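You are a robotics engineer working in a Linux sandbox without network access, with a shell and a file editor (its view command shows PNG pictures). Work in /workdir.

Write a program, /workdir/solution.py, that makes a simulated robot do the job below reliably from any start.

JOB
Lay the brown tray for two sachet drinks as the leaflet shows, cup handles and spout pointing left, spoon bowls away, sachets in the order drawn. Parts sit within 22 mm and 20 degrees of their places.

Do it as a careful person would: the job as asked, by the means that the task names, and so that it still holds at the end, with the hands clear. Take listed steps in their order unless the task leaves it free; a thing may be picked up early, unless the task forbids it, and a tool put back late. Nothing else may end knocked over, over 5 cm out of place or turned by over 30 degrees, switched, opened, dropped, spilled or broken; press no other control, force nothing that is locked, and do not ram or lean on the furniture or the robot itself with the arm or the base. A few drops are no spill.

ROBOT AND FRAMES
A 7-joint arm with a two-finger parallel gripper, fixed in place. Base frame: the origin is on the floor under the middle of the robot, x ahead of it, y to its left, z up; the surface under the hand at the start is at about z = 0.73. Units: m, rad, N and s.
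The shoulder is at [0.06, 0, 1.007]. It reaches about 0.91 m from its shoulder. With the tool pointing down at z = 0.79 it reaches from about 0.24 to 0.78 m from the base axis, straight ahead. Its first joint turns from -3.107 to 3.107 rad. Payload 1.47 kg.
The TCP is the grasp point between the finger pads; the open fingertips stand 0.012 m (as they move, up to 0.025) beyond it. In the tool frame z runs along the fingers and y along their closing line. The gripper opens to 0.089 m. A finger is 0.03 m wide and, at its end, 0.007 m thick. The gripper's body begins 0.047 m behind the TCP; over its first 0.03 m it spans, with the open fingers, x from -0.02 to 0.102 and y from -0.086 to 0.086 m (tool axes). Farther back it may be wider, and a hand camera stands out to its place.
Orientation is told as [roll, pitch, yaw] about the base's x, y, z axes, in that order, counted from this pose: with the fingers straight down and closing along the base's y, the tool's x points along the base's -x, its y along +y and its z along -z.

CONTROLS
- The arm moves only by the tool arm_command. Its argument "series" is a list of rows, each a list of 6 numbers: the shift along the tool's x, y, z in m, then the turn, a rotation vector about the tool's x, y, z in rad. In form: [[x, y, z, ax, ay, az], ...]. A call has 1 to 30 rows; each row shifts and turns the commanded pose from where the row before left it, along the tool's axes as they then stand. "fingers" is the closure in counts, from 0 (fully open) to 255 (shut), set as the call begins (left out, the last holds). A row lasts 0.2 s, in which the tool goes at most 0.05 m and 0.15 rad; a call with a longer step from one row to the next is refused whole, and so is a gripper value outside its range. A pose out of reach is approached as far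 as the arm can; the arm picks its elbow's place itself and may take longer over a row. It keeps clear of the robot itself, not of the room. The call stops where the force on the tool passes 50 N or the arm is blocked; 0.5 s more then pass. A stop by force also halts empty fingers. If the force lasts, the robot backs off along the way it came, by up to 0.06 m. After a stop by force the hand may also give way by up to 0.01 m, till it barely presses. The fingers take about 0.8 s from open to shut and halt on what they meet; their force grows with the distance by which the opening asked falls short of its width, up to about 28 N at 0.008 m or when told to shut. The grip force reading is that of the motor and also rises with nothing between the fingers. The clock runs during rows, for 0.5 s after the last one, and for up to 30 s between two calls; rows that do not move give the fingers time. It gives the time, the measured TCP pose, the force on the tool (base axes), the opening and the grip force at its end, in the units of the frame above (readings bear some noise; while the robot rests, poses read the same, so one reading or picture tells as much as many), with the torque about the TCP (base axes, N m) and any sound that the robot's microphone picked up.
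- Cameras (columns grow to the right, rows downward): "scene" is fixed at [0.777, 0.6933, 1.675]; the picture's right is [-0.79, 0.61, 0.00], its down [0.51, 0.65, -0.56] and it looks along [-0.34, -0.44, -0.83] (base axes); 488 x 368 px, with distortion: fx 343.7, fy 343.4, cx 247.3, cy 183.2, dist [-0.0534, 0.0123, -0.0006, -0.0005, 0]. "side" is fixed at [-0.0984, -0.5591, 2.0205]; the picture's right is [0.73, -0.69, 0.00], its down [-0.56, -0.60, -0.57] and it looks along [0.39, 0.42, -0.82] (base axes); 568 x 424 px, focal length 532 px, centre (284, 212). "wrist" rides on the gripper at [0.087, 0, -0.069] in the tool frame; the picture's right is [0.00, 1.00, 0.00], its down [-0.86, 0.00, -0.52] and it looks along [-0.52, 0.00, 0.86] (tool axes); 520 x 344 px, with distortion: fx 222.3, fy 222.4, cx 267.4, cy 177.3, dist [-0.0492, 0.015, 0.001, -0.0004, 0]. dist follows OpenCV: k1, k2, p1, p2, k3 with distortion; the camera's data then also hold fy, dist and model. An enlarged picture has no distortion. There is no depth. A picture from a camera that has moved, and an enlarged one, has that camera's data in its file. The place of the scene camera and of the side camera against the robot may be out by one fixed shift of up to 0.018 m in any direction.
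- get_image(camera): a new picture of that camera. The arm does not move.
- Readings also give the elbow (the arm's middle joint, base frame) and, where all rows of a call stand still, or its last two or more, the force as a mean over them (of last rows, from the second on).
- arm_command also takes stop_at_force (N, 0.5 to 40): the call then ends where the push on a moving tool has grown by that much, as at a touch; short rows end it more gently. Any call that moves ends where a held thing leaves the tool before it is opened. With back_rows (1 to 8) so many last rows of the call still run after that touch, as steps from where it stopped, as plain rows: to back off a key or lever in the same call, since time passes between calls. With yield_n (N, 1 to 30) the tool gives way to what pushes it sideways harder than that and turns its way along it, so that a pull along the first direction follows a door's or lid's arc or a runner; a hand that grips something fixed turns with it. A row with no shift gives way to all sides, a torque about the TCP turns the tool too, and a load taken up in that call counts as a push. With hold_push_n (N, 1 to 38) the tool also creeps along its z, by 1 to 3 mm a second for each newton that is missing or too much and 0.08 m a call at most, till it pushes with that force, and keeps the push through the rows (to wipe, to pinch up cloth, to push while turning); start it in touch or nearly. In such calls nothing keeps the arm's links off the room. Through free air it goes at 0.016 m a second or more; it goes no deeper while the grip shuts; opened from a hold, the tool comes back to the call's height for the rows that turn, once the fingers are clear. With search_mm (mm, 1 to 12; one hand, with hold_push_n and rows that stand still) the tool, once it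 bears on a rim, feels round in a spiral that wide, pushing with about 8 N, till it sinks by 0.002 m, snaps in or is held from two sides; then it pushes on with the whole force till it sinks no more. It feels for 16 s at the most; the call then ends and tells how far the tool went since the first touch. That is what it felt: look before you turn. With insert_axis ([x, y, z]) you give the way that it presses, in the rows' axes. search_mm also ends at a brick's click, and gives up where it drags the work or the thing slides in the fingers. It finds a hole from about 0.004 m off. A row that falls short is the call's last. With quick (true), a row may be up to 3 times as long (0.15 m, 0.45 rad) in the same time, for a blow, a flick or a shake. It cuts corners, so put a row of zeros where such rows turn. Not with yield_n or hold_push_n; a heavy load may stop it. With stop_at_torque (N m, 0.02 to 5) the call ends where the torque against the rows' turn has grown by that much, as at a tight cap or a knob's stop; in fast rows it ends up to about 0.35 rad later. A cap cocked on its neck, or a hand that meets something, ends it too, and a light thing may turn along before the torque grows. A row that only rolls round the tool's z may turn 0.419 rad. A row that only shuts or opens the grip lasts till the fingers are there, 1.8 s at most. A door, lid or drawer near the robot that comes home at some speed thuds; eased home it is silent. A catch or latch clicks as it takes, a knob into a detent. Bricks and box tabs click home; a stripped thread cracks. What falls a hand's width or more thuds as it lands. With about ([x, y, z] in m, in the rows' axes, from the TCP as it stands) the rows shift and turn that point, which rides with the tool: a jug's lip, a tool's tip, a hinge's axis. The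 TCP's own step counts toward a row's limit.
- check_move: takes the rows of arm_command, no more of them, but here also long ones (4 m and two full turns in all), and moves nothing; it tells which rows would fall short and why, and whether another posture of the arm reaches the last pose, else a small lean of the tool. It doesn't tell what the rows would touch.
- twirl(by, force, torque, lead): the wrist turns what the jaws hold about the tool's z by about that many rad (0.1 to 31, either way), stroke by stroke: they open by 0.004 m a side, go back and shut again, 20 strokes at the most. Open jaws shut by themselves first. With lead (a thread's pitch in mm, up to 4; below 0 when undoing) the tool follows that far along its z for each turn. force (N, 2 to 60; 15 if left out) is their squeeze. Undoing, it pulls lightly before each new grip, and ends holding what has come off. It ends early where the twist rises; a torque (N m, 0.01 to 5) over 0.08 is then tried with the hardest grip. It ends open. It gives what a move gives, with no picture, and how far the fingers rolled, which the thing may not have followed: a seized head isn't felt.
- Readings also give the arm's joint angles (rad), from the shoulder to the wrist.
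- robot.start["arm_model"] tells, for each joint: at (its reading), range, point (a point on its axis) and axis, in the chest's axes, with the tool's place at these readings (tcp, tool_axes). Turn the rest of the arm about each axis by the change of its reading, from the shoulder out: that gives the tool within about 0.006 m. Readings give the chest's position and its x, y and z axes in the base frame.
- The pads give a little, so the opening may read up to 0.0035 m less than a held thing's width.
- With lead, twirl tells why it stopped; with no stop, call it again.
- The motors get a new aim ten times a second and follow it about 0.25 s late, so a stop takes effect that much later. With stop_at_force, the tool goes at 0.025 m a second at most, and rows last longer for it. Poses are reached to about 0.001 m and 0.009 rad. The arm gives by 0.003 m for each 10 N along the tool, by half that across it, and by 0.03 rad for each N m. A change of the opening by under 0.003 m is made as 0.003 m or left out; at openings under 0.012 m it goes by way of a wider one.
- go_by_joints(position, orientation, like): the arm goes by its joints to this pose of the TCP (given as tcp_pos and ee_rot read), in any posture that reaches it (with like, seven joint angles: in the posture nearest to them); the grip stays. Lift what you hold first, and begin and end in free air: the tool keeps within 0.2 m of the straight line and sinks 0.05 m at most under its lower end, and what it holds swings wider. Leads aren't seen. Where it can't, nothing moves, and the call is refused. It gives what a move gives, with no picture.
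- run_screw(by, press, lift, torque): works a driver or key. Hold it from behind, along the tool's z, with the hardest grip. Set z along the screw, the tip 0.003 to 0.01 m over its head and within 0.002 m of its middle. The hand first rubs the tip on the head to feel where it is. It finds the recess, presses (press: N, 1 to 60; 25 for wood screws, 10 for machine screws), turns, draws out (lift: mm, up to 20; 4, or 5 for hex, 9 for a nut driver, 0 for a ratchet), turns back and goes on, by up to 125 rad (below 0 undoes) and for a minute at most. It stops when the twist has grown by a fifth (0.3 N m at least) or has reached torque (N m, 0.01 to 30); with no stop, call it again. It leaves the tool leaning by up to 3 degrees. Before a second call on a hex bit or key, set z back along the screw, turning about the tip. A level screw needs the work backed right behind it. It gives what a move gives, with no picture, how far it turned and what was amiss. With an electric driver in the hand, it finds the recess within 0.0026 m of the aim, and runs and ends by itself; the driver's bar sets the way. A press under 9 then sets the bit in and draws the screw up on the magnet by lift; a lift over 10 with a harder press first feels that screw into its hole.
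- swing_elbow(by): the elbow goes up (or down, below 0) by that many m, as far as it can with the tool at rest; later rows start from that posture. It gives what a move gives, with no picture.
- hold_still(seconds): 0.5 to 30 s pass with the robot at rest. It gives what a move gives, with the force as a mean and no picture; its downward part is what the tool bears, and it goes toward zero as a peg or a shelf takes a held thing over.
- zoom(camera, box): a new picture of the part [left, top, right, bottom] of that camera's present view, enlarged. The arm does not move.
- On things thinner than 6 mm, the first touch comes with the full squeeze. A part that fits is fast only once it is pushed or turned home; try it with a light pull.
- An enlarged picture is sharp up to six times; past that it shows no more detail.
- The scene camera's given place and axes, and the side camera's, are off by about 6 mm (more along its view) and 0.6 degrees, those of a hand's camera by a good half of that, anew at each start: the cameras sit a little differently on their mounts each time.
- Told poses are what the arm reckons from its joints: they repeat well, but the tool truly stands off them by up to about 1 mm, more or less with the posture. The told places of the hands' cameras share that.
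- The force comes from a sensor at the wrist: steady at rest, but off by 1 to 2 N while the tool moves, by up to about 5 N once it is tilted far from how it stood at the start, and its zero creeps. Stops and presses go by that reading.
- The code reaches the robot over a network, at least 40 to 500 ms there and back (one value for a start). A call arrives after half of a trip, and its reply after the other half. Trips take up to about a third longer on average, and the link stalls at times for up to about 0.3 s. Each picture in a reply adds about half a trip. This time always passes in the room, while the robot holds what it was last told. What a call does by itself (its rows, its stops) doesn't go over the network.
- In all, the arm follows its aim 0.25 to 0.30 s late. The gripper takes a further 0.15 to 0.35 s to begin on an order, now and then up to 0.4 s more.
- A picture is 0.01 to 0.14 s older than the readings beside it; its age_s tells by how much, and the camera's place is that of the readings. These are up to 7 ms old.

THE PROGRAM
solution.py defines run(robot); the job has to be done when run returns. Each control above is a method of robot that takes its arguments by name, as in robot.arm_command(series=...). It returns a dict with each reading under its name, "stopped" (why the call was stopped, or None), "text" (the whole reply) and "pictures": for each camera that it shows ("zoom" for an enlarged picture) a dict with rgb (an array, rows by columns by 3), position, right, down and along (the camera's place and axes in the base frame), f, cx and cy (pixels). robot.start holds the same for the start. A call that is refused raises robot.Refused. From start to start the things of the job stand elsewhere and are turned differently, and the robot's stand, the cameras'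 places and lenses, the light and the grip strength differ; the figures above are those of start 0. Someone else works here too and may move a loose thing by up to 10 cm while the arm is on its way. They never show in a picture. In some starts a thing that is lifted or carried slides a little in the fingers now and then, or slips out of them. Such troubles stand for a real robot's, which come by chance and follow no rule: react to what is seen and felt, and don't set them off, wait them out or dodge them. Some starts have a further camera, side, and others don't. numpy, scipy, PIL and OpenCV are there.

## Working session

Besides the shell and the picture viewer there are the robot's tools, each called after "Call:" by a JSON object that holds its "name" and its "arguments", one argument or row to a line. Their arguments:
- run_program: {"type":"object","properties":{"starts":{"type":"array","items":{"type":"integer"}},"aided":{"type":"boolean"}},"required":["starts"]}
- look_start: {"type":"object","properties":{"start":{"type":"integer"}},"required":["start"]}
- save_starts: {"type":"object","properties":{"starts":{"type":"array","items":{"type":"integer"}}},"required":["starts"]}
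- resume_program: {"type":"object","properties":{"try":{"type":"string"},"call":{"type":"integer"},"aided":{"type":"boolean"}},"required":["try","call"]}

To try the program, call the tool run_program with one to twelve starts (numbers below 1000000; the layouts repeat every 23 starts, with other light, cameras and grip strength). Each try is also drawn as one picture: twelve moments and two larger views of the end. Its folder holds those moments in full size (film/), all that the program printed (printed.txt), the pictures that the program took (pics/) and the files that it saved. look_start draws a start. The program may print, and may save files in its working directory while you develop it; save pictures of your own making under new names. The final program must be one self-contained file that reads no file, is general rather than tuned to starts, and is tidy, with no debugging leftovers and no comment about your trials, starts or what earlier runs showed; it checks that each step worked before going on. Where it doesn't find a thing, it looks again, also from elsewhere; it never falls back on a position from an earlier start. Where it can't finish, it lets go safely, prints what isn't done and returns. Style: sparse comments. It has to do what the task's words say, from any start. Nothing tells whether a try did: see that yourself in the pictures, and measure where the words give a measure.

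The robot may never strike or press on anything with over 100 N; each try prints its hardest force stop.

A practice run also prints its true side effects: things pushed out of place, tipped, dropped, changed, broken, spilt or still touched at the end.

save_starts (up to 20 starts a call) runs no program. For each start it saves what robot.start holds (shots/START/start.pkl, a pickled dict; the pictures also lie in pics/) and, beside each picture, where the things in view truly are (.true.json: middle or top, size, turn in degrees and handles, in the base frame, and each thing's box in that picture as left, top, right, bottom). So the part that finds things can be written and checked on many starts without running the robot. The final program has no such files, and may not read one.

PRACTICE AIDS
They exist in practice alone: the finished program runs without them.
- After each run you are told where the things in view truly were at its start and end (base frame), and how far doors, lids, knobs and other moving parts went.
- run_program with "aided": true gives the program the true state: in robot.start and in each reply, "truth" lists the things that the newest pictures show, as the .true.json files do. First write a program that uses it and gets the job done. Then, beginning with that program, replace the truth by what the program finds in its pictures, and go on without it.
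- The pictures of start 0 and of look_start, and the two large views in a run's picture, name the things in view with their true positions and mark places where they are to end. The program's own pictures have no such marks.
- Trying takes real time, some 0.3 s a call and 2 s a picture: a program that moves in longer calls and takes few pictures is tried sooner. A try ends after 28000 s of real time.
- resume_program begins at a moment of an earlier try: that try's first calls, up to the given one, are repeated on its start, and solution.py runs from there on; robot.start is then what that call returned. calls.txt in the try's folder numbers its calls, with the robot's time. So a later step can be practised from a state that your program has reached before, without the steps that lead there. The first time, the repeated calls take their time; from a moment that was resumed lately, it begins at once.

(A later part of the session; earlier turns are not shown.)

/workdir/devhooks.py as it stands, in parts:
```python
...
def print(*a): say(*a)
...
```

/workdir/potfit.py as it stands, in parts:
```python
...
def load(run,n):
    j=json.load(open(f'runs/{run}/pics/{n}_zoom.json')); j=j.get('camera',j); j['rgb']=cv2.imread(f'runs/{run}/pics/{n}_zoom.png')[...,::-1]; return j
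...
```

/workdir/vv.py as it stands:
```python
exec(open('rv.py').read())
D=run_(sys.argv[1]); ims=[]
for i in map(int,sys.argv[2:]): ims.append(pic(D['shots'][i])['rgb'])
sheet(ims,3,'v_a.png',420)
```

Call:
{"name": "run_program", "arguments": {
  "starts": [807,812,813,814,815,816,817,818,819,820,821,822]
}}

```text
start 807: the program ran to its end; ended at 848 s after 523 calls; force stops 0; side effects: none; picture: runs/060_start807/film.png
truly, at the start (base frame, m): serving tray middle [0.42, 0.09, 0.74], turned -90.0 degrees; saucer middle [0.301, 0.438, 0.739], turned -87.0 degrees; cup middle [0.508, 0.396, 0.76], turned 2.0 degrees; spoon middle [0.455, 0.515, 0.809], turned -156.0 degrees; saucer middle [0.281, -0.259, 0.739], turned -90.0 degrees; cup middle [0.466, -0.239, 0.76], turned 20.0 degrees; spoon middle [0.457, 0.536, 0.809], turned 142.0 degrees; sachet rack middle [0.441, -0.397, 0.746], turned 147.0 degrees; orange sachet middle [0.646, -0.225, 0.775], turned -90.0 degrees; lemon sachet middle [0.582, -0.225, 0.775], turned -90.0 degrees; berry sachet middle [0.614, -0.225, 0.775], turned -90.0 degrees; hot water pot middle [0.646, 0.481, 0.776], turned -88.0 degrees; pot lid middle [0.401, 0.649, 0.743], turned 45.0 degrees; sugar bowl middle [0.559, -0.397, 0.757], turned -178.0 degrees; sugar lid middle [0.301, -0.396, 0.743], turned -174.0 degrees; spoon pot middle [0.47, 0.525, 0.78], turned -90.0 degrees
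truly, at the end (base frame, m): serving tray middle [0.42, 0.09, 0.74], turned -90.0 degrees; saucer middle [0.357, 0.227, 0.744], turned 154.0 degrees; cup middle [0.36, 0.242, 0.77], turned 89.0 degrees; spoon middle [0.377, -0.084, 0.742], turned 0.0 degrees; saucer middle [0.356, 0.022, 0.744], turned 29.0 degrees; cup middle [0.356, 0.03, 0.77], turned 91.0 degrees; spoon middle [0.378, 0.127, 0.742], turned 1.0 degrees; sachet rack middle [0.492, 0.241, 0.751], turned -179.0 degrees; orange sachet middle [0.492, 0.271, 0.78], turned 1.0 degrees; lemon sachet middle [0.493, 0.239, 0.78], turned 1.0 degrees; berry sachet middle [0.493, 0.207, 0.78], turned 1.0 degrees; hot water pot middle [0.508, 0.046, 0.781], turned -90.0 degrees; pot lid middle [0.508, 0.048, 0.834], turned -14.0 degrees; sugar bowl middle [0.516, -0.079, 0.762], turned -148.0 degrees; sugar lid middle [0.516, -0.078, 0.797], turned -129.0 degrees; leaflet middle [0.716, 0.08, 0.863], turned -99.0 degrees
truly, parts that move: light switch rocker turns from -7 (shut) to 7 (open) degrees: 7 at the start, 7 to 7 on the way, 7 at the end
The tray is laid.
t 848 calls 523 pics 182 cpu 82 real 659

start 812: the program ran to its end; ended at 992 s after 524 calls; force stops 0; side effects: none; picture: runs/060_start812/film.png
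truly, at the start (base frame, m): serving tray middle [0.42, 0.04, 0.74], turned -90.0 degrees; saucer middle [0.289, 0.36, 0.739], turned -91.0 degrees; cup middle [0.471, 0.347, 0.76], turned -12.0 degrees; spoon middle [0.476, 0.512, 0.809], turned -144.0 degrees; saucer middle [0.277, -0.313, 0.739], turned -111.0 degrees; cup middle [0.479, -0.264, 0.76], turned 25.0 degrees; spoon middle [0.473, 0.532, 0.809], turned 154.0 degrees; sachet rack middle [0.45, -0.39, 0.746], turned 0.0 degrees; orange sachet middle [0.646, -0.275, 0.775], turned -90.0 degrees; lemon sachet middle [0.582, -0.275, 0.775], turned -90.0 degrees; berry sachet middle [0.614, -0.275, 0.775], turned -90.0 degrees; hot water pot middle [0.659, 0.353, 0.776], turned -70.0 degrees; pot lid middle [0.337, 0.547, 0.743], turned -88.0 degrees; sugar bowl middle [0.565, -0.452, 0.757], turned -150.0 degrees; sugar lid middle [0.438, -0.493, 0.743], turned -41.0 degrees
truly, at the end (base frame, m): serving tray middle [0.42, 0.04, 0.74], turned -90.0 degrees; saucer middle [0.359, 0.176, 0.744], turned 163.0 degrees; cup middle [0.365, 0.191, 0.77], turned 86.0 degrees; spoon middle [0.382, -0.136, 0.742], turned 0.0 degrees; saucer middle [0.361, -0.033, 0.744], turned -65.0 degrees; cup middle [0.364, -0.024, 0.77], turned 89.0 degrees; spoon middle [0.375, 0.073, 0.742], turned 0.0 degrees; sachet rack middle [0.5, 0.182, 0.751], turned 0.0 degrees; orange sachet middle [0.5, 0.214, 0.78], turned 0.0 degrees; lemon sachet middle [0.501, 0.184, 0.78], turned 0.0 degrees; berry sachet middle [0.501, 0.151, 0.78], turned 1.0 degrees; hot water pot middle [0.51, -0.01, 0.781], turned -90.0 degrees; pot lid middle [0.511, -0.007, 0.834], turned -148.0 degrees; sugar bowl middle [0.516, -0.132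, 0.762], turned -117.0 degrees; sugar lid middle [0.517, -0.132, 0.797], turned -10.0 degrees; spoon pot middle [0.488, 0.525, 0.78], turned -78.0 degrees
The tray is laid.
t 991 calls 524 pics 182 cpu 80 real 679

start 813: the program ran to its end; ended at 838 s after 541 calls; force stops 0; side effects: none; picture: runs/060_start813/film.png
truly, at the start (base frame, m): serving tray middle [0.47, -0.01, 0.74], turned -90.0 degrees; saucer middle [0.315, 0.378, 0.739], turned -114.0 degrees; cup middle [0.521, 0.297, 0.76], turned -27.0 degrees; spoon middle [0.584, 0.434, 0.809], turned -149.0 degrees; saucer middle [0.35, -0.35, 0.739], turned -84.0 degrees; cup middle [0.529, -0.314, 0.76], turned 25.0 degrees; spoon middle [0.583, 0.455, 0.809], turned 148.0 degrees; sachet rack middle [0.533, -0.475, 0.746], turned -6.0 degrees; orange sachet middle [0.696, -0.325, 0.775], turned -90.0 degrees; lemon sachet middle [0.632, -0.325, 0.775], turned -90.0 degrees; berry sachet middle [0.664, -0.325, 0.775], turned -90.0 degrees; hot water pot middle [0.723, 0.38, 0.776], turned -80.0 degrees; pot lid middle [0.365, 0.547, 0.743], turned -134.0 degrees; sugar bowl middle [0.746, -0.456, 0.757], turned -35.0 degrees; sugar lid middle [0.438, -0.559, 0.743], turned 19.0 degrees; spoon pot middle [0.598, 0.445, 0.78], turned -84.0 degrees
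truly, at the end (base frame, m): serving tray middle [0.47, -0.01, 0.74], turned -90.0 degrees; saucer middle [0.405, 0.128, 0.744], turned 140.0 degrees; cup middle [0.409, 0.144, 0.77], turned 88.0 degrees; spoon middle [0.43, -0.183, 0.742], turned 0.0 degrees; saucer middle [0.409, -0.077, 0.744], turned -10.0 degrees; cup middle [0.41, -0.067, 0.77], turned 90.0 degrees; spoon middle [0.425, 0.027, 0.742], turned 0.0 degrees; sachet rack middle [0.549, 0.138, 0.751], turned 0.0 degrees; orange sachet middle [0.549, 0.168, 0.78], turned 0.0 degrees; lemon sachet middle [0.549, 0.136, 0.78], turned 0.0 degrees; berry sachet middle [0.549, 0.107, 0.78], turned 1.0 degrees; hot water pot middle [0.559, -0.056, 0.781], turned -89.0 degrees; pot lid middle [0.557, -0.052, 0.834], turned 166.0 degrees; sugar bowl middle [0.567, -0.182, 0.762], turned -45.0 degrees; sugar lid middle [0.568, -0.181, 0.797], turned 63.0 degrees; spoon pot middle [0.597, 0.446, 0.78], turned -82.0 degrees
truly, parts that move: light switch rocker turns from -7 (shut) to 7 (open) degrees: 7 at the start, 7 to 7 on the way, 7 at the end
left cup: it has been moved
The tray is laid.
t 838 calls 541 pics 189 cpu 85 real 661

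start 814: the program ran to its end; ended at 963 s after 540 calls; force stops 0; side effects: none; picture: runs/060_start814/film.png
truly, at the start (base frame, m): serving tray middle [0.42, 0.04, 0.74], turned -90.0 degrees; saucer middle [0.302, 0.377, 0.739], turned -104.0 degrees; cup middle [0.494, 0.356, 0.76], turned -3.0 degrees; spoon middle [0.493, 0.505, 0.809], turned -154.0 degrees; saucer middle [0.301, -0.301, 0.739], turned -98.0 degrees; cup middle [0.479, -0.264, 0.76], turned 25.0 degrees; spoon middle [0.493, 0.525, 0.809], turned 144.0 degrees; sachet rack middle [0.496, -0.431, 0.746], turned -93.0 degrees; orange sachet middle [0.646, -0.275, 0.775], turned -90.0 degrees; lemon sachet middle [0.582, -0.275, 0.775], turned -90.0 degrees; berry sachet middle [0.614, -0.275, 0.775], turned -90.0 degrees; hot water pot middle [0.649, 0.325, 0.776], turned -115.0 degrees; pot lid middle [0.295, 0.564, 0.743], turned 169.0 degrees; sugar bowl middle [0.607, -0.411, 0.757], turned -150.0 degrees; sugar lid middle [0.319, -0.467, 0.743], turned 119.0 degrees
truly, at the end (base frame, m): serving tray middle [0.42, 0.04, 0.74], turned -90.0 degrees; saucer middle [0.357, 0.175, 0.744], turned 152.0 degrees; cup middle [0.36, 0.191, 0.77], turned 91.0 degrees; spoon middle [0.377, -0.136, 0.742], turned 0.0 degrees; saucer middle [0.362, -0.031, 0.744], turned -52.0 degrees; cup middle [0.362, -0.022, 0.77], turned 90.0 degrees; spoon middle [0.372, 0.074, 0.742], turned 1.0 degrees; sachet rack middle [0.498, 0.188, 0.751], turned 0.0 degrees; orange sachet middle [0.498, 0.22, 0.78], turned 0.0 degrees; lemon sachet middle [0.498, 0.186, 0.78], turned 0.0 degrees; berry sachet middle [0.498, 0.155, 0.78], turned 1.0 degrees; hot water pot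 middle [0.507, -0.007, 0.781], turned -91.0 degrees; pot lid middle [0.507, -0.002, 0.834], turned 110.0 degrees; sugar bowl middle [0.517, -0.13, 0.762], turned -135.0 degrees; sugar lid middle [0.516, -0.13, 0.797], turned 163.0 degrees; spoon pot middle [0.506, 0.515, 0.78], turned -89.0 degrees
truly, parts that move: light switch rocker turns from -7 (shut) to 7 (open) degrees: 7 at the start, 7 to 7 on the way, 7 at the end
sugar lid: it has been moved
The tray is laid.
t 962 calls 540 pics 189 cpu 84 real 697

start 815: the program ran to its end; ended at 962 s after 540 calls; force stops 0; side effects: none; picture: runs/060_start815/film.png
truly, at the start (base frame, m): serving tray middle [0.42, -0.01, 0.74], turned -90.0 degrees; saucer middle [0.355, 0.307, 0.739], turned -92.0 degrees; cup middle [0.518, 0.31, 0.76], turned 5.0 degrees; spoon middle [0.462, 0.46, 0.809], turned -150.0 degrees; saucer middle [0.294, -0.358, 0.739], turned -89.0 degrees; cup middle [0.479, -0.314, 0.76], turned 25.0 degrees; spoon middle [0.461, 0.48, 0.809], turned 147.0 degrees; sachet rack middle [0.444, -0.475, 0.746], turned 8.0 degrees; orange sachet middle [0.646, -0.325, 0.775], turned -90.0 degrees; lemon sachet middle [0.582, -0.325, 0.775], turned -90.0 degrees; berry sachet middle [0.614, -0.325, 0.775], turned -90.0 degrees; hot water pot middle [0.699, 0.327, 0.776], turned 34.0 degrees; pot lid middle [0.281, 0.503, 0.743], turned 77.0 degrees; sugar bowl middle [0.558, -0.522, 0.757], turned -164.0 degrees; sugar lid middle [0.617, -0.431, 0.743], turned -78.0 degrees; leaflet middle [0.71, 0.003, 0.863], turned -98.0 degrees
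truly, at the end (base frame, m): serving tray middle [0.42, -0.01, 0.74], turned -90.0 degrees; saucer middle [0.359, 0.126, 0.744], turned 149.0 degrees; cup middle [0.365, 0.139, 0.77], turned 89.0 degrees; spoon middle [0.38, -0.187, 0.742], turned 1.0 degrees; saucer middle [0.361, -0.081, 0.744], turned -28.0 degrees; cup middle [0.363, -0.073, 0.77], turned 89.0 degrees; spoon middle [0.376, 0.024, 0.742], turned 0.0 degrees; sachet rack middle [0.503, 0.135, 0.751], turned -179.0 degrees; orange sachet middle [0.502, 0.167, 0.78], turned 0.0 degrees; lemon sachet middle [0.502, 0.136, 0.78], turned 1.0 degrees; berry sachet middle [0.504, 0.102, 0.78], turned 2.0 degrees; hot water pot middle [0.51, -0.056, 0.781], turned -89.0 degrees; pot lid middle [0.51, -0.052, 0.834], turned 17.0 degrees; sugar bowl middle [0.517, -0.181, 0.762], turned -149.0 degrees; sugar lid middle [0.517, -0.18, 0.797], turned -63.0 degrees; leaflet middle [0.71, 0.003, 0.863], turned -98.0 degrees
right saucer: it has been moved
The tray is laid.
t 961 calls 540 pics 186 cpu 83 real 684

start 816: the program ran to its end; ended at 967 s after 553 calls; force stops 0; side effects: none; picture: runs/060_start816/film.png
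truly, at the start (base frame, m): serving tray middle [0.47, -0.06, 0.74], turned -90.0 degrees; saucer middle [0.338, 0.295, 0.739], turned -86.0 degrees; cup middle [0.571, 0.282, 0.76], turned -2.0 degrees; spoon middle [0.529, 0.402, 0.809], turned -177.0 degrees; saucer middle [0.339, -0.412, 0.739], turned -5.0 degrees; cup middle [0.488, -0.374, 0.76], turned 96.0 degrees; spoon middle [0.538, 0.421, 0.809], turned 120.0 degrees; sachet rack middle [0.491, -0.547, 0.746], turned 117.0 degrees; orange sachet middle [0.696, -0.375, 0.775], turned -90.0 degrees; lemon sachet middle [0.632, -0.375, 0.775], turned -90.0 degrees; berry sachet middle [0.664, -0.375, 0.775], turned -90.0 degrees; hot water pot middle [0.704, 0.315, 0.776], turned -75.0 degrees; pot lid middle [0.385, 0.494, 0.743], turned -88.0 degrees; sugar bowl middle [0.677, -0.51, 0.757], turned 6.0 degrees; sugar lid middle [0.326, -0.561, 0.743], turned 56.0 degrees; leaflet middle [0.771, -0.061, 0.863], turned -78.0 degrees
truly, at the end (base frame, m): serving tray middle [0.47, -0.06, 0.74], turned -90.0 degrees; saucer middle [0.408, 0.079, 0.744], turned 154.0 degrees; cup middle [0.412, 0.092, 0.77], turned 90.0 degrees; spoon middle [0.425, -0.236, 0.742], turned 0.0 degrees; saucer middle [0.41, -0.132, 0.744], turned 100.0 degrees; cup middle [0.407, -0.122, 0.77], turned 91.0 degrees; spoon middle [0.427, -0.027, 0.742], turned 1.0 degrees; sachet rack middle [0.545, 0.086, 0.751], turned -180.0 degrees; orange sachet middle [0.546, 0.118, 0.78], turned -1.0 degrees; lemon sachet middle [0.546, 0.084, 0.78], turned 0.0 degrees; berry sachet middle [0.544, 0.052, 0.78], turned 1.0 degrees; hot water pot middle [0.559, -0.107, 0.781], turned -89.0 degrees; pot lid middle [0.558, -0.104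, 0.834], turned -162.0 degrees; sugar bowl middle [0.566, -0.231, 0.762], turned 37.0 degrees; sugar lid middle [0.564, -0.231, 0.797], turned 144.0 degrees; spoon pot middle [0.544, 0.407, 0.78], turned -113.0 degrees
right saucer: it slipped in the fingers
sugar lid: it has been moved
The tray is laid.
t 967 calls 553 pics 191 cpu 95 real 700

start 817: the program ran to its end; ended at 898 s after 524 calls; force stops 0; side effects: none; picture: runs/060_start817/film.png
truly, at the start (base frame, m): serving tray middle [0.47, -0.01, 0.74], turned -90.0 degrees; saucer middle [0.356, 0.341, 0.739], turned -83.0 degrees; cup middle [0.526, 0.299, 0.76], turned -14.0 degrees; spoon middle [0.505, 0.415, 0.809], turned -156.0 degrees; saucer middle [0.35, -0.339, 0.739], turned -82.0 degrees; cup middle [0.529, -0.314, 0.76], turned 25.0 degrees; spoon middle [0.507, 0.436, 0.809], turned 142.0 degrees; sachet rack middle [0.373, -0.501, 0.746], turned -44.0 degrees; orange sachet middle [0.696, -0.325, 0.775], turned -90.0 degrees; lemon sachet middle [0.632, -0.325, 0.775], turned -90.0 degrees; berry sachet middle [0.664, -0.325, 0.775], turned -90.0 degrees; hot water pot middle [0.795, 0.33, 0.776], turned -28.0 degrees; pot lid middle [0.378, 0.596, 0.743], turned -37.0 degrees; sugar bowl middle [0.613, -0.483, 0.757], turned 165.0 degrees; sugar lid middle [0.511, -0.527, 0.743], turned 3.0 degrees; leaflet middle [0.78, 0.006, 0.863], turned -83.0 degrees
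truly, at the end (base frame, m): serving tray middle [0.47, -0.01, 0.74], turned -90.0 degrees; saucer middle [0.406, 0.129, 0.744], turned -175.0 degrees; cup middle [0.409, 0.144, 0.77], turned 89.0 degrees; spoon middle [0.427, -0.185, 0.742], turned 1.0 degrees; saucer middle [0.409, -0.081, 0.744], turned 8.0 degrees; cup middle [0.41, -0.072, 0.77], turned 91.0 degrees; spoon middle [0.423, 0.026, 0.742], turned 0.0 degrees; sachet rack middle [0.55, 0.137, 0.751], turned 1.0 degrees; orange sachet middle [0.549, 0.167, 0.78], turned 1.0 degrees; lemon sachet middle [0.55, 0.135, 0.78], turned 1.0 degrees; berry sachet middle [0.55, 0.103, 0.78], turned 1.0 degrees; hot water pot middle [0.559, -0.056, 0.781], turned -87.0 degrees; pot lid middle [0.557, -0.052, 0.834], turned -98.0 degrees; sugar bowl middle [0.564, -0.18, 0.762], turned -180.0 degrees; sugar lid middle [0.565, -0.179, 0.797], turned 33.0 degrees; spoon pot middle [0.519, 0.428, 0.78], turned -86.0 degrees
The tray is laid.
t 898 calls 524 pics 182 cpu 82 real 647

start 818: the program ran to its end; ended at 970 s after 539 calls; force stops 0; side effects: none; picture: runs/060_start818/film.png
truly, at the start (base frame, m): serving tray middle [0.47, 0.04, 0.74], turned -90.0 degrees; saucer middle [0.362, 0.377, 0.739], turned -84.0 degrees; cup middle [0.544, 0.387, 0.76], turned 6.0 degrees; spoon middle [0.533, 0.507, 0.809], turned -171.0 degrees; saucer middle [0.357, -0.298, 0.739], turned -96.0 degrees; cup middle [0.529, -0.264, 0.76], turned 25.0 degrees; spoon middle [0.54, 0.526, 0.809], turned 127.0 degrees; sachet rack middle [0.562, -0.483, 0.746], turned -37.0 degrees; orange sachet middle [0.696, -0.275, 0.775], turned -90.0 degrees; lemon sachet middle [0.632,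 -0.275, 0.775], turned -90.0 degrees; berry sachet middle [0.664, -0.275, 0.775], turned -90.0 degrees; hot water pot middle [0.695, 0.386, 0.776], turned -102.0 degrees; pot lid middle [0.377, 0.529, 0.744], turned -36.0 degrees; sugar bowl middle [0.673, -0.432, 0.757], turned 63.0 degrees; sugar lid middle [0.333, -0.467, 0.743], turned 73.0 degrees; spoon pot middle [0.55, 0.512, 0.78], turned -105.0 degrees
truly, at the end (base frame, m): serving tray middle [0.47, 0.04, 0.74], turned -90.0 degrees; saucer middle [0.404, 0.177, 0.744], turned 172.0 degrees; cup middle [0.407, 0.193, 0.77], turned 88.0 degrees; spoon middle [0.428, -0.133, 0.742], turned -2.0 degrees; saucer middle [0.408, -0.031, 0.744], turned -51.0 degrees; cup middle [0.41, -0.021, 0.77], turned 90.0 degrees; spoon middle [0.431, 0.064, 0.742], turned 13.0 degrees; sachet rack middle [0.554, 0.186, 0.751], turned 0.0 degrees; orange sachet middle [0.553, 0.216, 0.78], turned 0.0 degrees; lemon sachet middle [0.554, 0.186, 0.78], turned 0.0 degrees; berry sachet middle [0.554, 0.152, 0.78], turned 1.0 degrees; hot water pot middle [0.559, -0.008, 0.781], turned -90.0 degrees; pot lid middle [0.559, -0.002, 0.834], turned -96.0 degrees; sugar bowl middle [0.566, -0.129, 0.762], turned 77.0 degrees; sugar lid middle [0.567, -0.128, 0.797], turned 118.0 degrees; spoon pot middle [0.55, 0.513, 0.78], turned -105.0 degrees
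truly, parts that move: light switch rocker turns from -7 (shut) to 7 (open) degrees: 7 at the start, 7 to 7 on the way, 7 at the end
pot: it slipped in the fingers
The tray is laid.
t 969 calls 539 pics 186 cpu 100 real 714

start 819: the program ran to its end; ended at 1009 s after 540 calls; force stops 0; side effects: none; picture: runs/060_start819/film.png
truly, at the start (base frame, m): serving tray middle [0.494, -0.023, 0.74], turned -90.0 degrees; saucer middle [0.344, 0.32, 0.739], turned -91.0 degrees; cup middle [0.529, 0.295, 0.76], turned -25.0 degrees; spoon middle [0.548, 0.416, 0.809], turned -168.0 degrees; saucer middle [0.353, -0.362, 0.739], turned -83.0 degrees; cup middle [0.528, -0.364, 0.76], turned 101.0 degrees; spoon middle [0.554, 0.435, 0.809], turned 129.0 degrees; sachet rack middle [0.762, -0.39, 0.746], turned 14.0 degrees; orange sachet middle [0.696, -0.325, 0.775], turned -90.0 degrees; lemon sachet middle [0.632, -0.325, 0.775], turned -90.0 degrees; berry sachet middle [0.664, -0.325, 0.775], turned -90.0 degrees; hot water pot middle [0.721, 0.331, 0.776], turned -43.0 degrees; pot lid middle [0.327, 0.584, 0.743], turned -109.0 degrees; sugar bowl middle [0.631, -0.504, 0.757], turned 62.0 degrees; sugar lid middle [0.42, -0.543, 0.743], turned -12.0 degrees; leaflet middle [0.764, -0.019, 0.863], turned -93.0 degrees
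truly, at the end (base frame, m): serving tray middle [0.494, -0.023, 0.74], turned -90.0 degrees; saucer middle [0.433, 0.116, 0.744], turned 148.0 degrees; cup middle [0.437, 0.129, 0.77], turned 88.0 degrees; spoon middle [0.448, -0.197, 0.742], turned -2.0 degrees; saucer middle [0.432, -0.095, 0.744], turned 8.0 degrees; cup middle [0.429, -0.086, 0.77], turned 89.0 degrees; spoon middle [0.45, 0.013, 0.742], turned -3.0 degrees; sachet rack middle [0.571, 0.119, 0.751], turned 180.0 degrees; orange sachet middle [0.57, 0.15, 0.78], turned -1.0 degrees; lemon sachet middle [0.571, 0.117, 0.78], turned 0.0 degrees; berry sachet middle [0.571, 0.088, 0.78], turned 1.0 degrees; hot water pot middle [0.582, -0.073, 0.781], turned -91.0 degrees; pot lid middle [0.581, -0.07, 0.834], turned -170.0 degrees; sugar bowl middle [0.588, -0.197, 0.762], turned 107.0 degrees; sugar lid middle [0.587, -0.197, 0.797], turned 32.0 degrees; spoon pot middle [0.564, 0.424, 0.78], turned -101.0 degrees
sugar bowl: it has been moved
The tray is laid.
t 1009 calls 540 pics 189 cpu 91 real 703

start 820: the program ran to its end; ended at 926 s after 556 calls; force stops 0; side effects: none; picture: runs/060_start820/film.png
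truly, at the start (base frame, m): serving tray middle [0.47, -0.01, 0.74], turned -90.0 degrees; saucer middle [0.362, 0.393, 0.739], turned -87.0 degrees; cup middle [0.549, 0.294, 0.76], turned -20.0 degrees; spoon middle [0.587, 0.415, 0.809], turned -157.0 degrees; saucer middle [0.35, -0.384, 0.739], turned -99.0 degrees; cup middle [0.529, -0.314, 0.76], turned 25.0 degrees; spoon middle [0.589, 0.435, 0.809], turned 140.0 degrees; sachet rack middle [0.815, -0.404, 0.746], turned -29.0 degrees; orange sachet middle [0.696, -0.325, 0.775], turned -90.0 degrees; lemon sachet middle [0.632, -0.325, 0.775], turned -90.0 degrees; berry sachet middle [0.664, -0.325, 0.775], turned -90.0 degrees; hot water pot middle [0.761, 0.311, 0.776], turned 59.0 degrees; pot lid middle [0.458, 0.584, 0.743], turned 24.0 degrees; sugar bowl middle [0.55, -0.502, 0.757], turned 0.0 degrees; sugar lid middle [0.423, -0.542, 0.743], turned 42.0 degrees; leaflet middle [0.791, -0.028, 0.863], turned -95.0 degrees
truly, at the end (base frame, m): serving tray middle [0.47, -0.01, 0.74], turned -90.0 degrees; saucer middle [0.409, 0.13, 0.744], turned 167.0 degrees; cup middle [0.414, 0.146, 0.77], turned 88.0 degrees; spoon middle [0.429, -0.182, 0.742], turned -2.0 degrees; saucer middle [0.412, -0.077, 0.744], turned -10.0 degrees; cup middle [0.415, -0.066, 0.77], turned 88.0 degrees; spoon middle [0.423, 0.026, 0.742], turned 2.0 degrees; sachet rack middle [0.555, 0.137, 0.751], turned 180.0 degrees; orange sachet middle [0.555, 0.167, 0.78], turned 0.0 degrees; lemon sachet middle [0.555, 0.135, 0.78], turned 0.0 degrees; berry sachet middle [0.554, 0.103, 0.78], turned 0.0 degrees; hot water pot middle [0.56, -0.054, 0.781], turned -90.0 degrees; pot lid middle [0.56, -0.049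, 0.834], turned -35.0 degrees; sugar bowl middle [0.565, -0.179, 0.762], turned 30.0 degrees; sugar lid middle [0.566, -0.178, 0.797], turned 42.0 degrees; spoon pot middle [0.602, 0.424, 0.78], turned -92.0 degrees
rack: the fingers met something
sugar lid: it has been moved
The tray is laid.
t 926 calls 556 pics 192 cpu 88 real 690

start 821: the program ran to its end; ended at 6335 s after 1769 calls; force stops 0; side effects: none; picture: runs/060_start821/film.png
truly, at the start (base frame, m): serving tray middle [0.42, -0.06, 0.74], turned -90.0 degrees; saucer middle [0.341, 0.273, 0.739], turned -90.0 degrees; cup middle [0.563, 0.241, 0.76], turned 4.0 degrees; spoon middle [0.516, 0.374, 0.809], turned -177.0 degrees; saucer middle [0.306, -0.39, 0.739], turned -95.0 degrees; cup middle [0.479, -0.364, 0.76], turned 25.0 degrees; spoon middle [0.525, 0.393, 0.809], turned 120.0 degrees; sachet rack middle [0.516, -0.511, 0.746], turned 11.0 degrees; orange sachet middle [0.646, -0.375, 0.775], turned -90.0 degrees; lemon sachet middle [0.582, -0.375, 0.775], turned -90.0 degrees; berry sachet middle [0.614, -0.375, 0.775], turned -90.0 degrees; hot water pot middle [0.737, 0.263, 0.776], turned 137.0 degrees; pot lid middle [0.303, 0.479, 0.743], turned 90.0 degrees; sugar bowl middle [0.661, -0.534, 0.757], turned -109.0 degrees; sugar lid middle [0.382, -0.553, 0.743], turned 54.0 degrees; spoon pot middle [0.534, 0.378, 0.78], turned -111.0 degrees
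truly, at the end (base frame, m): serving tray middle [0.42, -0.06, 0.74], turned -90.0 degrees; saucer middle [0.357, 0.076, 0.744], turned 165.0 degrees; cup middle [0.362, 0.089, 0.77], turned 89.0 degrees; spoon middle [0.378, -0.237, 0.742], turned 0.0 degrees; saucer middle [0.356, -0.129, 0.744], turned -6.0 degrees; cup middle [0.359, -0.12, 0.77], turned 89.0 degrees; spoon middle [0.377, -0.025, 0.742], turned 0.0 degrees; sachet rack middle [0.497, 0.083, 0.751], turned -1.0 degrees; orange sachet middle [0.498, 0.117, 0.78], turned -2.0 degrees; lemon sachet middle [0.498, 0.083, 0.78], turned -2.0 degrees; berry sachet middle [0.497, 0.052, 0.78], turned 0.0 degrees; hot water pot middle [0.752, 0.136, 0.781], turned -178.0 degrees; pot lid middle [0.303, 0.479, 0.743], turned 90.0 degrees; sugar bowl middle [0.514, -0.231, 0.762], turned -109.0 degrees; sugar lid middle [0.513, -0.231, 0.797], turned 83.0 degrees; leaflet middle [0.748, -0.107, 0.863], turned -97.0 degrees
truly, parts that move: light switch rocker turns from -7 (shut) to 7 (open) degrees: 7 at the start, 7 to 7 on the way, 7 at the end
.1 pot
SWEEP -0.1 pot
pot: no way to move it
  fit[287] pot 0.17 at [ 853.3 -106.5  831.6] moved [-47.3 -17.9  33.9] yaw -31 tilt 105  cpu 12.7
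  fit[293] pot 0.14 at [ 922.5 -133.7  793.1] moved [ 22.  -44.2  -6.1] yaw -13 tilt 99  cpu 14.5
SWEEP 0.1 pot
   REFUSED go_by_joints it found no way there; nothing moved
  fit[310] pot 0.18 at [ 750.7 -212.4  829.5] moved [ 63.1  27.5 -31.5] yaw 150 tilt 98  cpu 15.3
SWEEP -0.1 pot
  fit[325] pot 0.17 at [ 678.  -127.5  738.7] moved [ -13.6 -122.7  -27.8] yaw 151 tilt 99  cpu 18.1
pot: no way to move it
SWEEP 0.1 pot
SWEEP -0.1 pot
   REFUSED go_by_joints it found no way there; nothing moved
   REFUSED go_by_joints it found no way there; nothing moved
   REFUSED go_by_joints it found no way there; nothing moved
pot: the arm was stopped on its way
SWEEP 0.1 pot
  fit[405] pot 0.20 at [ 683.6 -324.6  823.2] moved [ -4.3 -45.1 109.6] yaw -92 tilt 87  cpu 14.0
SWEEP -0.1 pot
pot: the fingers met something
SWEEP 0.1 pot
  fit[449] pot 0.16 at [ 907.  -199.2  721.5] moved [ 30.4 -75.4 -34.1] yaw -151 tilt 101  cpu 16.1
SWEEP -0.1 pot
   REFUSED go_by_joints it found no way there; nothing moved
   REFUSED go_by_joints it found no way there; nothing moved
   REFUSED go_by_joints it found no way there; nothing moved
pot: the arm was stopped on its way
SWEEP 0.1 pot
  fit[502] pot 0.20 at [ 668.8 -415.5  855.9] moved [   8.7 -163.5   95.7] yaw 0 tilt 99  cpu 13.9
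  fit[504] pot 0.19 at [865.1 -15.3 826. ] moved [-14.  110.1  83.5] yaw -48 tilt 119  cpu 15.9
SWEEP -0.1 pot
  fit[519] pot 0.20 at [164.  -76.5 737.2] moved [ 14.9 100.5 -86.9] yaw -41 tilt 62  cpu 13.7
pot: the fingers met something
SWEEP 0.1 pot
  fit[566] pot 0.17 at [ 668.3 -231.3  777.3] moved [-41.2  47.7  55.8] yaw 134 tilt 106  cpu 14.6
SWEEP -0.1 pot
pot: the fingers met something
SWEEP 0.1 pot
SWEEP -0.1 pot
  fit[639] pot 0.20 at [153.5  98.5 729.8] moved [  34.8   56.1 -119.8] yaw -28 tilt 96  cpu 17.5
pot: the fingers met something
SWEEP 0.1 pot
  fit[674] pot 0.17 at [799.8  21.9 780.7] moved [-66.3  79.9  29.7] yaw -5 tilt 109  cpu 15.9
  fit[676] pot 0.17 at [ 937.1 -253.3  784.3] moved [  55.3 -124.    53.1] yaw 2 tilt 90  cpu 15.5
SWEEP -0.1 pot
   REFUSED go_by_joints it found no way there; nothing moved
   REFUSED go_by_joints it found no way there; nothing moved
   REFUSED go_by_joints it found no way there; nothing moved
pot: the arm was stopped on its way
Not finished: not laid: pot, pot lid
t 6335 calls 1759 pics 756 cpu 4539 real 6313

start 822: the program ran to its end; ended at 899 s after 524 calls; force stops 0; side effects: none; picture: runs/060_start822/film.png
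truly, at the start (base frame, m): serving tray middle [0.47, 0.09, 0.74], turned -90.0 degrees; saucer middle [0.349, 0.414, 0.739], turned -91.0 degrees; cup middle [0.555, 0.391, 0.76], turned -8.0 degrees; spoon middle [0.529, 0.535, 0.809], turned -127.0 degrees; saucer middle [0.322, -0.269, 0.739], turned 52.0 degrees; cup middle [0.508, -0.237, 0.76], turned 13.0 degrees; spoon middle [0.52, 0.554, 0.809], turned 170.0 degrees; sachet rack middle [0.596, -0.367, 0.746], turned -115.0 degrees; orange sachet middle [0.696, -0.225, 0.775], turned -90.0 degrees; lemon sachet middle [0.632, -0.225, 0.775], turned -90.0 degrees; berry sachet middle [0.664, -0.225, 0.775], turned -90.0 degrees; hot water pot middle [0.735, 0.421, 0.776], turned -79.0 degrees; pot lid middle [0.317, 0.591, 0.743], turned 83.0 degrees; sugar bowl middle [0.722, -0.37, 0.757], turned 130.0 degrees; sugar lid middle [0.394, -0.443, 0.743], turned -173.0 degrees; spoon pot middle [0.537, 0.551, 0.78], turned -61.0 degrees
truly, at the end (base frame, m): serving tray middle [0.47, 0.09, 0.74], turned -90.0 degrees; saucer middle [0.41, 0.232, 0.744], turned 120.0 degrees; cup middle [0.413, 0.249, 0.77], turned 89.0 degrees; spoon middle [0.429, -0.079, 0.742], turned -1.0 degrees; saucer middle [0.407, 0.02, 0.744], turned 98.0 degrees; cup middle [0.411, 0.029, 0.77], turned 89.0 degrees; spoon middle [0.425, 0.129, 0.742], turned 0.0 degrees; sachet rack middle [0.551, 0.238, 0.751], turned 0.0 degrees; orange sachet middle [0.551, 0.271, 0.78], turned -1.0 degrees; lemon sachet middle [0.552, 0.239, 0.78], turned 0.0 degrees; berry sachet middle [0.551, 0.207, 0.78], turned 0.0 degrees; hot water pot middle [0.559, 0.046, 0.781], turned -86.0 degrees; pot lid middle [0.56, 0.05, 0.834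], turned 23.0 degrees; sugar bowl middle [0.566, -0.076, 0.762], turned 145.0 degrees; sugar lid middle [0.566, -0.076, 0.797], turned -128.0 degrees; leaflet middle [0.795, 0.075, 0.863], turned -89.0 degrees
truly, parts that move: light switch rocker turns from -7 (shut) to 7 (open) degrees: 7 at the start, 7 to 7 on the way, 7 at the end
The tray is laid.
t 899 calls 524 pics 182 cpu 78 real 633
```

```bash
cd /workdir; grep -n "LAY pot$" runs/060_start821/log.txt | head -3; n=$(grep -n "LAY pot$" runs/060_start821/log.txt | head -1 | cut -d: -f1); sed -n "$n,+62p" runs/060_start821/log.txt | cut -c1-175; grep "leaflet" runs/060_start821/log.txt | head
```

```text
65: 450 #250 LAY pot
72: 479 #267 LAY pot
107:1106 #400 LAY pot
 450 #250 LAY pot
 455 #254   fit[93] tray 0.58 at [419.3 -60.6 730. ] moved [-0.5 -0.6  0. ] yaw 0 tilt 0  cpu 0.2
 460 #258   fit[95] pot 0.51 at [739.5 258.4 730. ] moved [-0.1  0.2  0. ] yaw -42 tilt 0  cpu 0.4
 460 #258    plan[5] tilt 12 open 89 cost 0.2 skew 0.0 h 0.86 cpu 0.3
 471 #263    shut 69.9
 475 #265       stopped stopped in row 7: the held thing left the tool; the commanded pose is now the measured one w 0.0
 479 #267 pot: it slipped in the fingers
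 479 #267 LAY pot
 483 #271   fit[98] tray 0.53 at [418.3 -61.6 730. ] moved [-1.5 -1.5  0. ] yaw 1 tilt 0  cpu 0.3
 488 #275   fit[100] pot 0.19 at [781.5  -6.4 812.5] moved [ 118.2 -144.4   82.5] yaw -175 tilt 87  cpu 15.5
 507 #279   fit[102] pot 0.21 at [841.4  74.  735.6] moved [ 59.9  80.4 -76.8] yaw 173 tilt 81  cpu 14.8
 529 #285   fit[104] pot 0.16 at [802.6  64.  873.9] moved [-38.8 -10.  138.2] yaw -159 tilt 109  cpu 16.4
 549 #289   fit[106] pot 0.21 at [765.5 -18.5 761.9] moved [ 102.3 -156.4   31.9] yaw -146 tilt 68  cpu 17.0
 570 #293   fit[108] pot 0.21 at [829.9 -47.6 840.7] moved [ 64.4 -29.2  78.8] yaw 174 tilt 97  cpu 17.5
 592 #297   fit[110] pot 0.28 at [ 827.6 -218.7  826.4] moved [  -2.4 -171.   -14.3] yaw -179 tilt 72  cpu 16.8
 592 #297 SWEEP 0.1 pot
 656 #311   fit[117] pot 0.24 at [ 611.8 -370.9  814.4] moved [ -5.9 -52.5  94. ] yaw 113 tilt 140  cpu 16.9
 677 #315   fit[119] pot 0.23 at [ 589.2 -347.7  724.1] moved [-22.6  23.1 -90.3] yaw 175 tilt 61  cpu 17.8
 698 #319   fit[121] pot 0.21 at [ 623.4 -302.7  756.8] moved [34.2 45.  32.6] yaw 111 tilt 86  cpu 17.4
 721 #324   fit[123] pot 0.34 at [487.8 703.2 719.6] moved [ 86.1 -47.6 -72.7] yaw -102 tilt 93  cpu 17.8
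 742 #328   fit[125] pot 0.31 at [359.  739.6 814.4] moved [-128.8   36.4   94.8] yaw 71 tilt 107  cpu 17.6
 762 #332   fit[127] pot 0.29 at [316.2 742.4 815.4] moved [-42.8   2.8   1. ] yaw 74 tilt 116  cpu 17.2
 785 #337   fit[129] pot 0.23 at [ 626.2 -320.2  740.9] moved [ 12.6 101.9  -0.8] yaw -20 tilt 106  cpu 17.3
 806 #341   fit[131] pot 0.27 at [ 637.3 -316.7  801.5] moved [11.1  3.5 60.6] yaw 94 tilt 112  cpu 18.4
 828 #345   fit[133] pot 0.23 at [ 624.  -425.5  766.7] moved [ -13.3 -108.8  -34.8] yaw 19 tilt 113  cpu 19.0
 828 #345 SWEEP -0.1 pot
 898 #359   fit[140] pot 0.24 at [174.7  10.5 723.1] moved [-18.  139.3 -31.9] yaw -32 tilt 106  cpu 17.0
 919 #363   fit[142] pot 0.21 at [ 162.1 -100.6  865.6] moved [ -12.6 -111.1  142.6] yaw 41 tilt 121  cpu 18.3
 941 #367   fit[144] pot 0.20 at [ 162.6 -110.7  734.3] moved [   0.5  -10.1 -131.3] yaw 21 tilt 97  cpu 16.4
 961 #371   fit[146] pot 0.23 at [ 747.  -199.2  801.9] moved [138.2 126.2  51.4] yaw 170 tilt 99  cpu 17.2
 982 #375   fit[148] pot 0.26 at [ 823.6 -137.4  741.3] moved [ 76.6  61.9 -60.6] yaw 139 tilt 115  cpu 17.9
1008 #382   fit[150] pot 0.18 at [ 807.6 -111.1  789.9] moved [-16.1  26.3  48.6] yaw -171 tilt 66  cpu 17.8
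1034 #388   fit[152] pot 0.19 at [ 172.9 -114.8  729.5] moved [-26.6 -75.1 -39. ] yaw 32 tilt 117  cpu 16.7
1055 #392   fit[154] pot 0.25 at [ 106.7 -172.9  816.2] moved [-66.2 -58.1  86.8] yaw 20 tilt 96  cpu 15.7
1074 #396   fit[156] pot 0.20 at [  54.3 -133.2  790.3] moved [-52.4  39.7 -25.9] yaw -116 tilt 99  cpu 15.1
1074 #396    no plan [ 507.8 -105.   735. ] cpu 0.8
1074 #396    plan[7] tilt 0 open 89 cost 0.0 skew 0.0 h 0.86 cpu 0.3
1074 #396    no plan [345.6 265.8 730. ] cpu 0.7
1074 #396    plan[9] tilt 51 open 89 cost 1.1 skew 0.0 h 0.87 cpu 1.1
1074 #396    plan[10] tilt 15 open 89 cost 1.4 skew 0.0 h 0.86 cpu 3.3
1104 #399       stopped stopped in row 16: the force on the tool changed by as much as was asked; the commanded po w 88.8
1106 #400 pot: the fingers met something
1106 #400 LAY pot
1111 #404   fit[158] tray 0.55 at [419.3 -60.2 730. ] moved [-0.4 -0.2  0. ] yaw -0 tilt 0  cpu 0.2
1117 #408   fit[160] pot 0.29 at [400.6 727.  750.7] moved [ 84.4 -15.3 -64.7] yaw 114 tilt 102  cpu 16.4
1136 #412   fit[162] pot 0.25 at [398.6 728.1 750.7] moved [-2.  1.  0.] yaw 114 tilt 102  cpu 15.5
1154 #416   fit[164] pot 0.28 at [401.5 720.2 735.3] moved [ 85.3 -22.2 -80.1] yaw 102 tilt 94  cpu 15.9
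1173 #420   fit[166] pot 0.25 at [555.1 691.5 718.1] moved [153.6 -28.8 -17.2] yaw -95 tilt 90  cpu 16.8
1192 #424   fit[168] pot 0.24 at [446.8 752.  821.4] moved [-108.2   60.5  103.2] yaw -173 tilt 102  cpu 13.6
1192 #424 SWEEP 0.1 pot
1252 #438   fit[175] pot 0.23 at [ 665.4 -283.3  775.6] moved [51.6 37.  45.2] yaw 109 tilt 104  cpu 15.2
1270 #442   fit[177] pot 0.22 at [ 778.  -195.1  854.1] moved [112.6  88.2  78.5] yaw 179 tilt 93  cpu 15.0
1288 #446   fit[179] pot 0.23 at [877.9 -20.1 814.4] moved [100.  175.  -39.7] yaw -180 tilt 64  cpu 15.4
1308 #450   fit[181] pot 0.29 at [405.9 715.8 755.1] moved [22.  47.6  3.4] yaw 116 tilt 109  cpu 14.1
1325 #454   fit[183] pot 0.28 at [318.  777.7 765.6] moved [-87.9  61.9  10.5] yaw 41 tilt 125  cpu 14.6
1342 #458   fit[185] pot 0.26 at [357.5 747.3 762.1] moved [ 39.5 -30.3  -3.5] yaw 53 tilt 97  cpu 13.8
1359 #462   fit[187] pot 0.26 at [401.9 718.2 744.5] moved [  5.2 -38.1 -54.2] yaw 89 tilt 86  cpu 15.9
1377 #466   fit[189] pot 0.28 at [360.1 804.  768.2] moved [-41.8  85.8  23.7] yaw -150 tilt 110  cpu 12.9
1392 #470   fit[191] pot 0.30 at [335.8 733.5 796.6] moved [-24.3 -70.5  28.5] yaw 77 tilt 114  cpu 15.5
1392 #470 SWEEP -0.1 pot
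1455 #484   fit[198] pot 0.24 at [ 665.7 -285.8  785.8] moved [53.7 38.6 47.2] yaw 102 tilt 113  cpu 17.9
1476 #488   fit[200] pot 0.18 at [ 667.5 -256.5  851.7] moved [ 1.8 29.3 65.9] yaw 116 tilt 120  cpu 17.6
1496 #492   fit[202] pot 0.20 at [ 619.3 -341.6  711.6] moved [ -48.2  -85.1 -140.1] yaw 5 tilt 76  cpu 16.6
```

View /workdir/runs/060_start821/film.png

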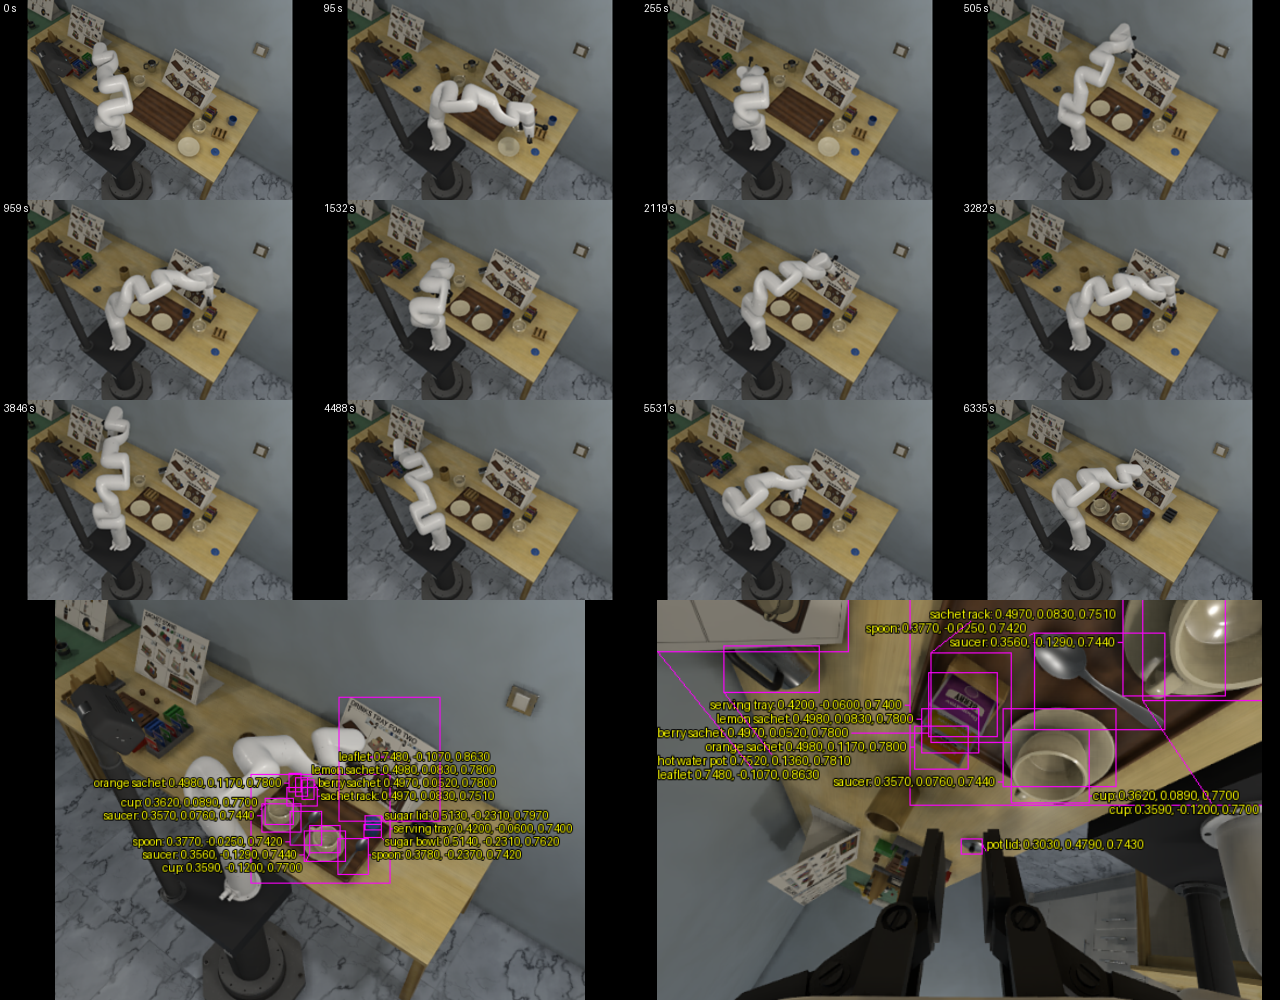

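```bash
cd /workdir && python3 vv.py 060_start821 99 100 101 102 111 112 113 134 135 && python3 - <<'E'
import pickle,numpy as np
np.set_printoptions(precision=3,suppress=True)
D=pickle.load(open('/workdir/runs/060_start821/shots.pkl','rb'))
for n,p,R in D['shots'][100]['fit']['things']: print(n,p,round(np.degrees(np.arctan2(R[1,0],R[0,0]))))
E
```

```text
tray [ 0.42 -0.06  0.73] 0
leaflet [ 0.653 -0.095  0.73 ] -7
cup [ 0.466 -0.371  0.73 ] 25
cup [0.549 0.239 0.73 ] 4
saucer [0.357 0.075 0.735] 0
saucer [ 0.355 -0.13   0.735] 0
pot lid [0.303 0.478 0.73 ] 0
sugar lid [ 0.381 -0.554  0.73 ] 0
pot [0.663 0.138 0.73 ] -42
rack [ 0.516 -0.512  0.73 ] 10
spoon beaker [0.532 0.376 0.73 ] 0
sugar bowl [ 0.514 -0.232  0.735] 0
sachet holder [ 0.614 -0.376  0.73 ] 90
spoon [ 0.435 -0.027  0.745] 0
spoon [ 0.436 -0.24   0.746] -1
orange sachet [ 0.644 -0.376  0.734] 90
lemon sachet [ 0.579 -0.376  0.734] 91
berry sachet [ 0.612 -0.376  0.734] 91
```

View /workdir/v_a.png

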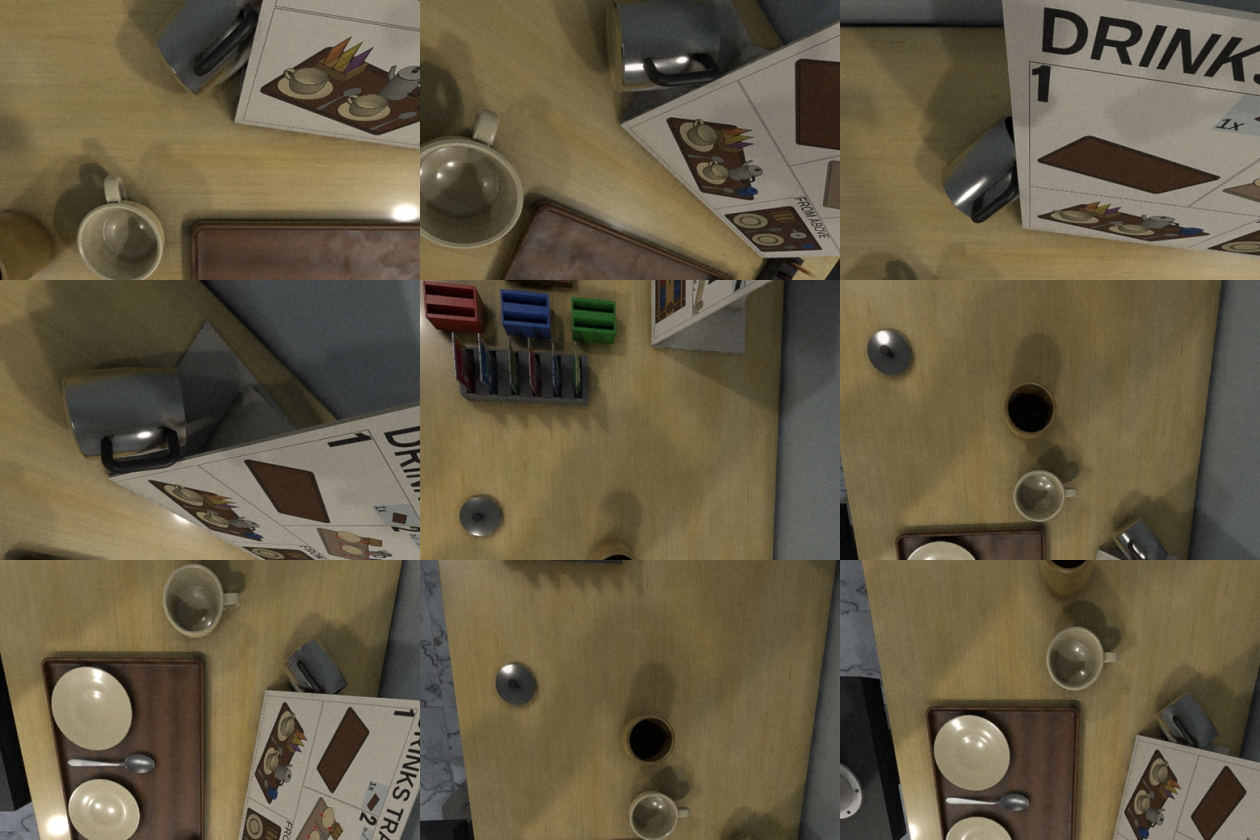

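```bash
cd /workdir && for d in runs/0{2,3,4,5,6}*; do [ -f $d/solution.py ] || continue; if grep -q "^POOL\|^ROUNDS\|^BLOB" $d/solution.py; then continue; fi; echo "$d|$(cat $d/printed.txt $d/log.txt 2>/dev/null | grep -o "[a-z ]*: it slipped" | sed 's/^ *//' | sort -u | tr '\n' ';')|$(tail -3 $d/printed.txt | grep -c 'is laid')"; done > /tmp/sl.txt; wc -l < /tmp/sl.txt; grep slipped /tmp/sl.txt | sed 's/: it slipped//g'
```

```text
143
runs/021_start300|right saucer;|1
runs/021_start305|pot;rack;|0
runs/021_start309|sugar lid;|1
runs/022_start400|right spoon;sugar lid;|0
runs/022_start409|right spoon;|0
runs/022_start411|right spoon;|0
runs/023_start413|left saucer;pot lid;sugar lid;|0
runs/027_start500|left saucer;|1
runs/027_start505|right saucer;|1
runs/038_start600|pot lid;right saucer;|1
runs/038_start604|sugar lid;|1
runs/039_start612|left spoon;|1
runs/039_start615|right saucer;|1
runs/039_start619|right saucer;|1
runs/040_start619|left saucer;sugar bowl;|1
runs/040_start631|pot lid;right spoon;|1
runs/041_start103|left saucer;|1
runs/041_start300|pot lid;|1
runs/041_start600|right spoon;|1
runs/050_start713|left spoon;|1
runs/050_start714|left saucer;|1
runs/050_start715|right spoon;|1
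runs/050_start716|left saucer;|1
runs/050_start717|rack;|1
runs/050_start718|left saucer;|1
runs/054_start803|left spoon;|1
runs/054_start807|pot;|0
runs/054_start810|rack;|1
runs/060_start816|right saucer;|1
runs/060_start818|pot;|1
runs/060_start821|pot;|0
```

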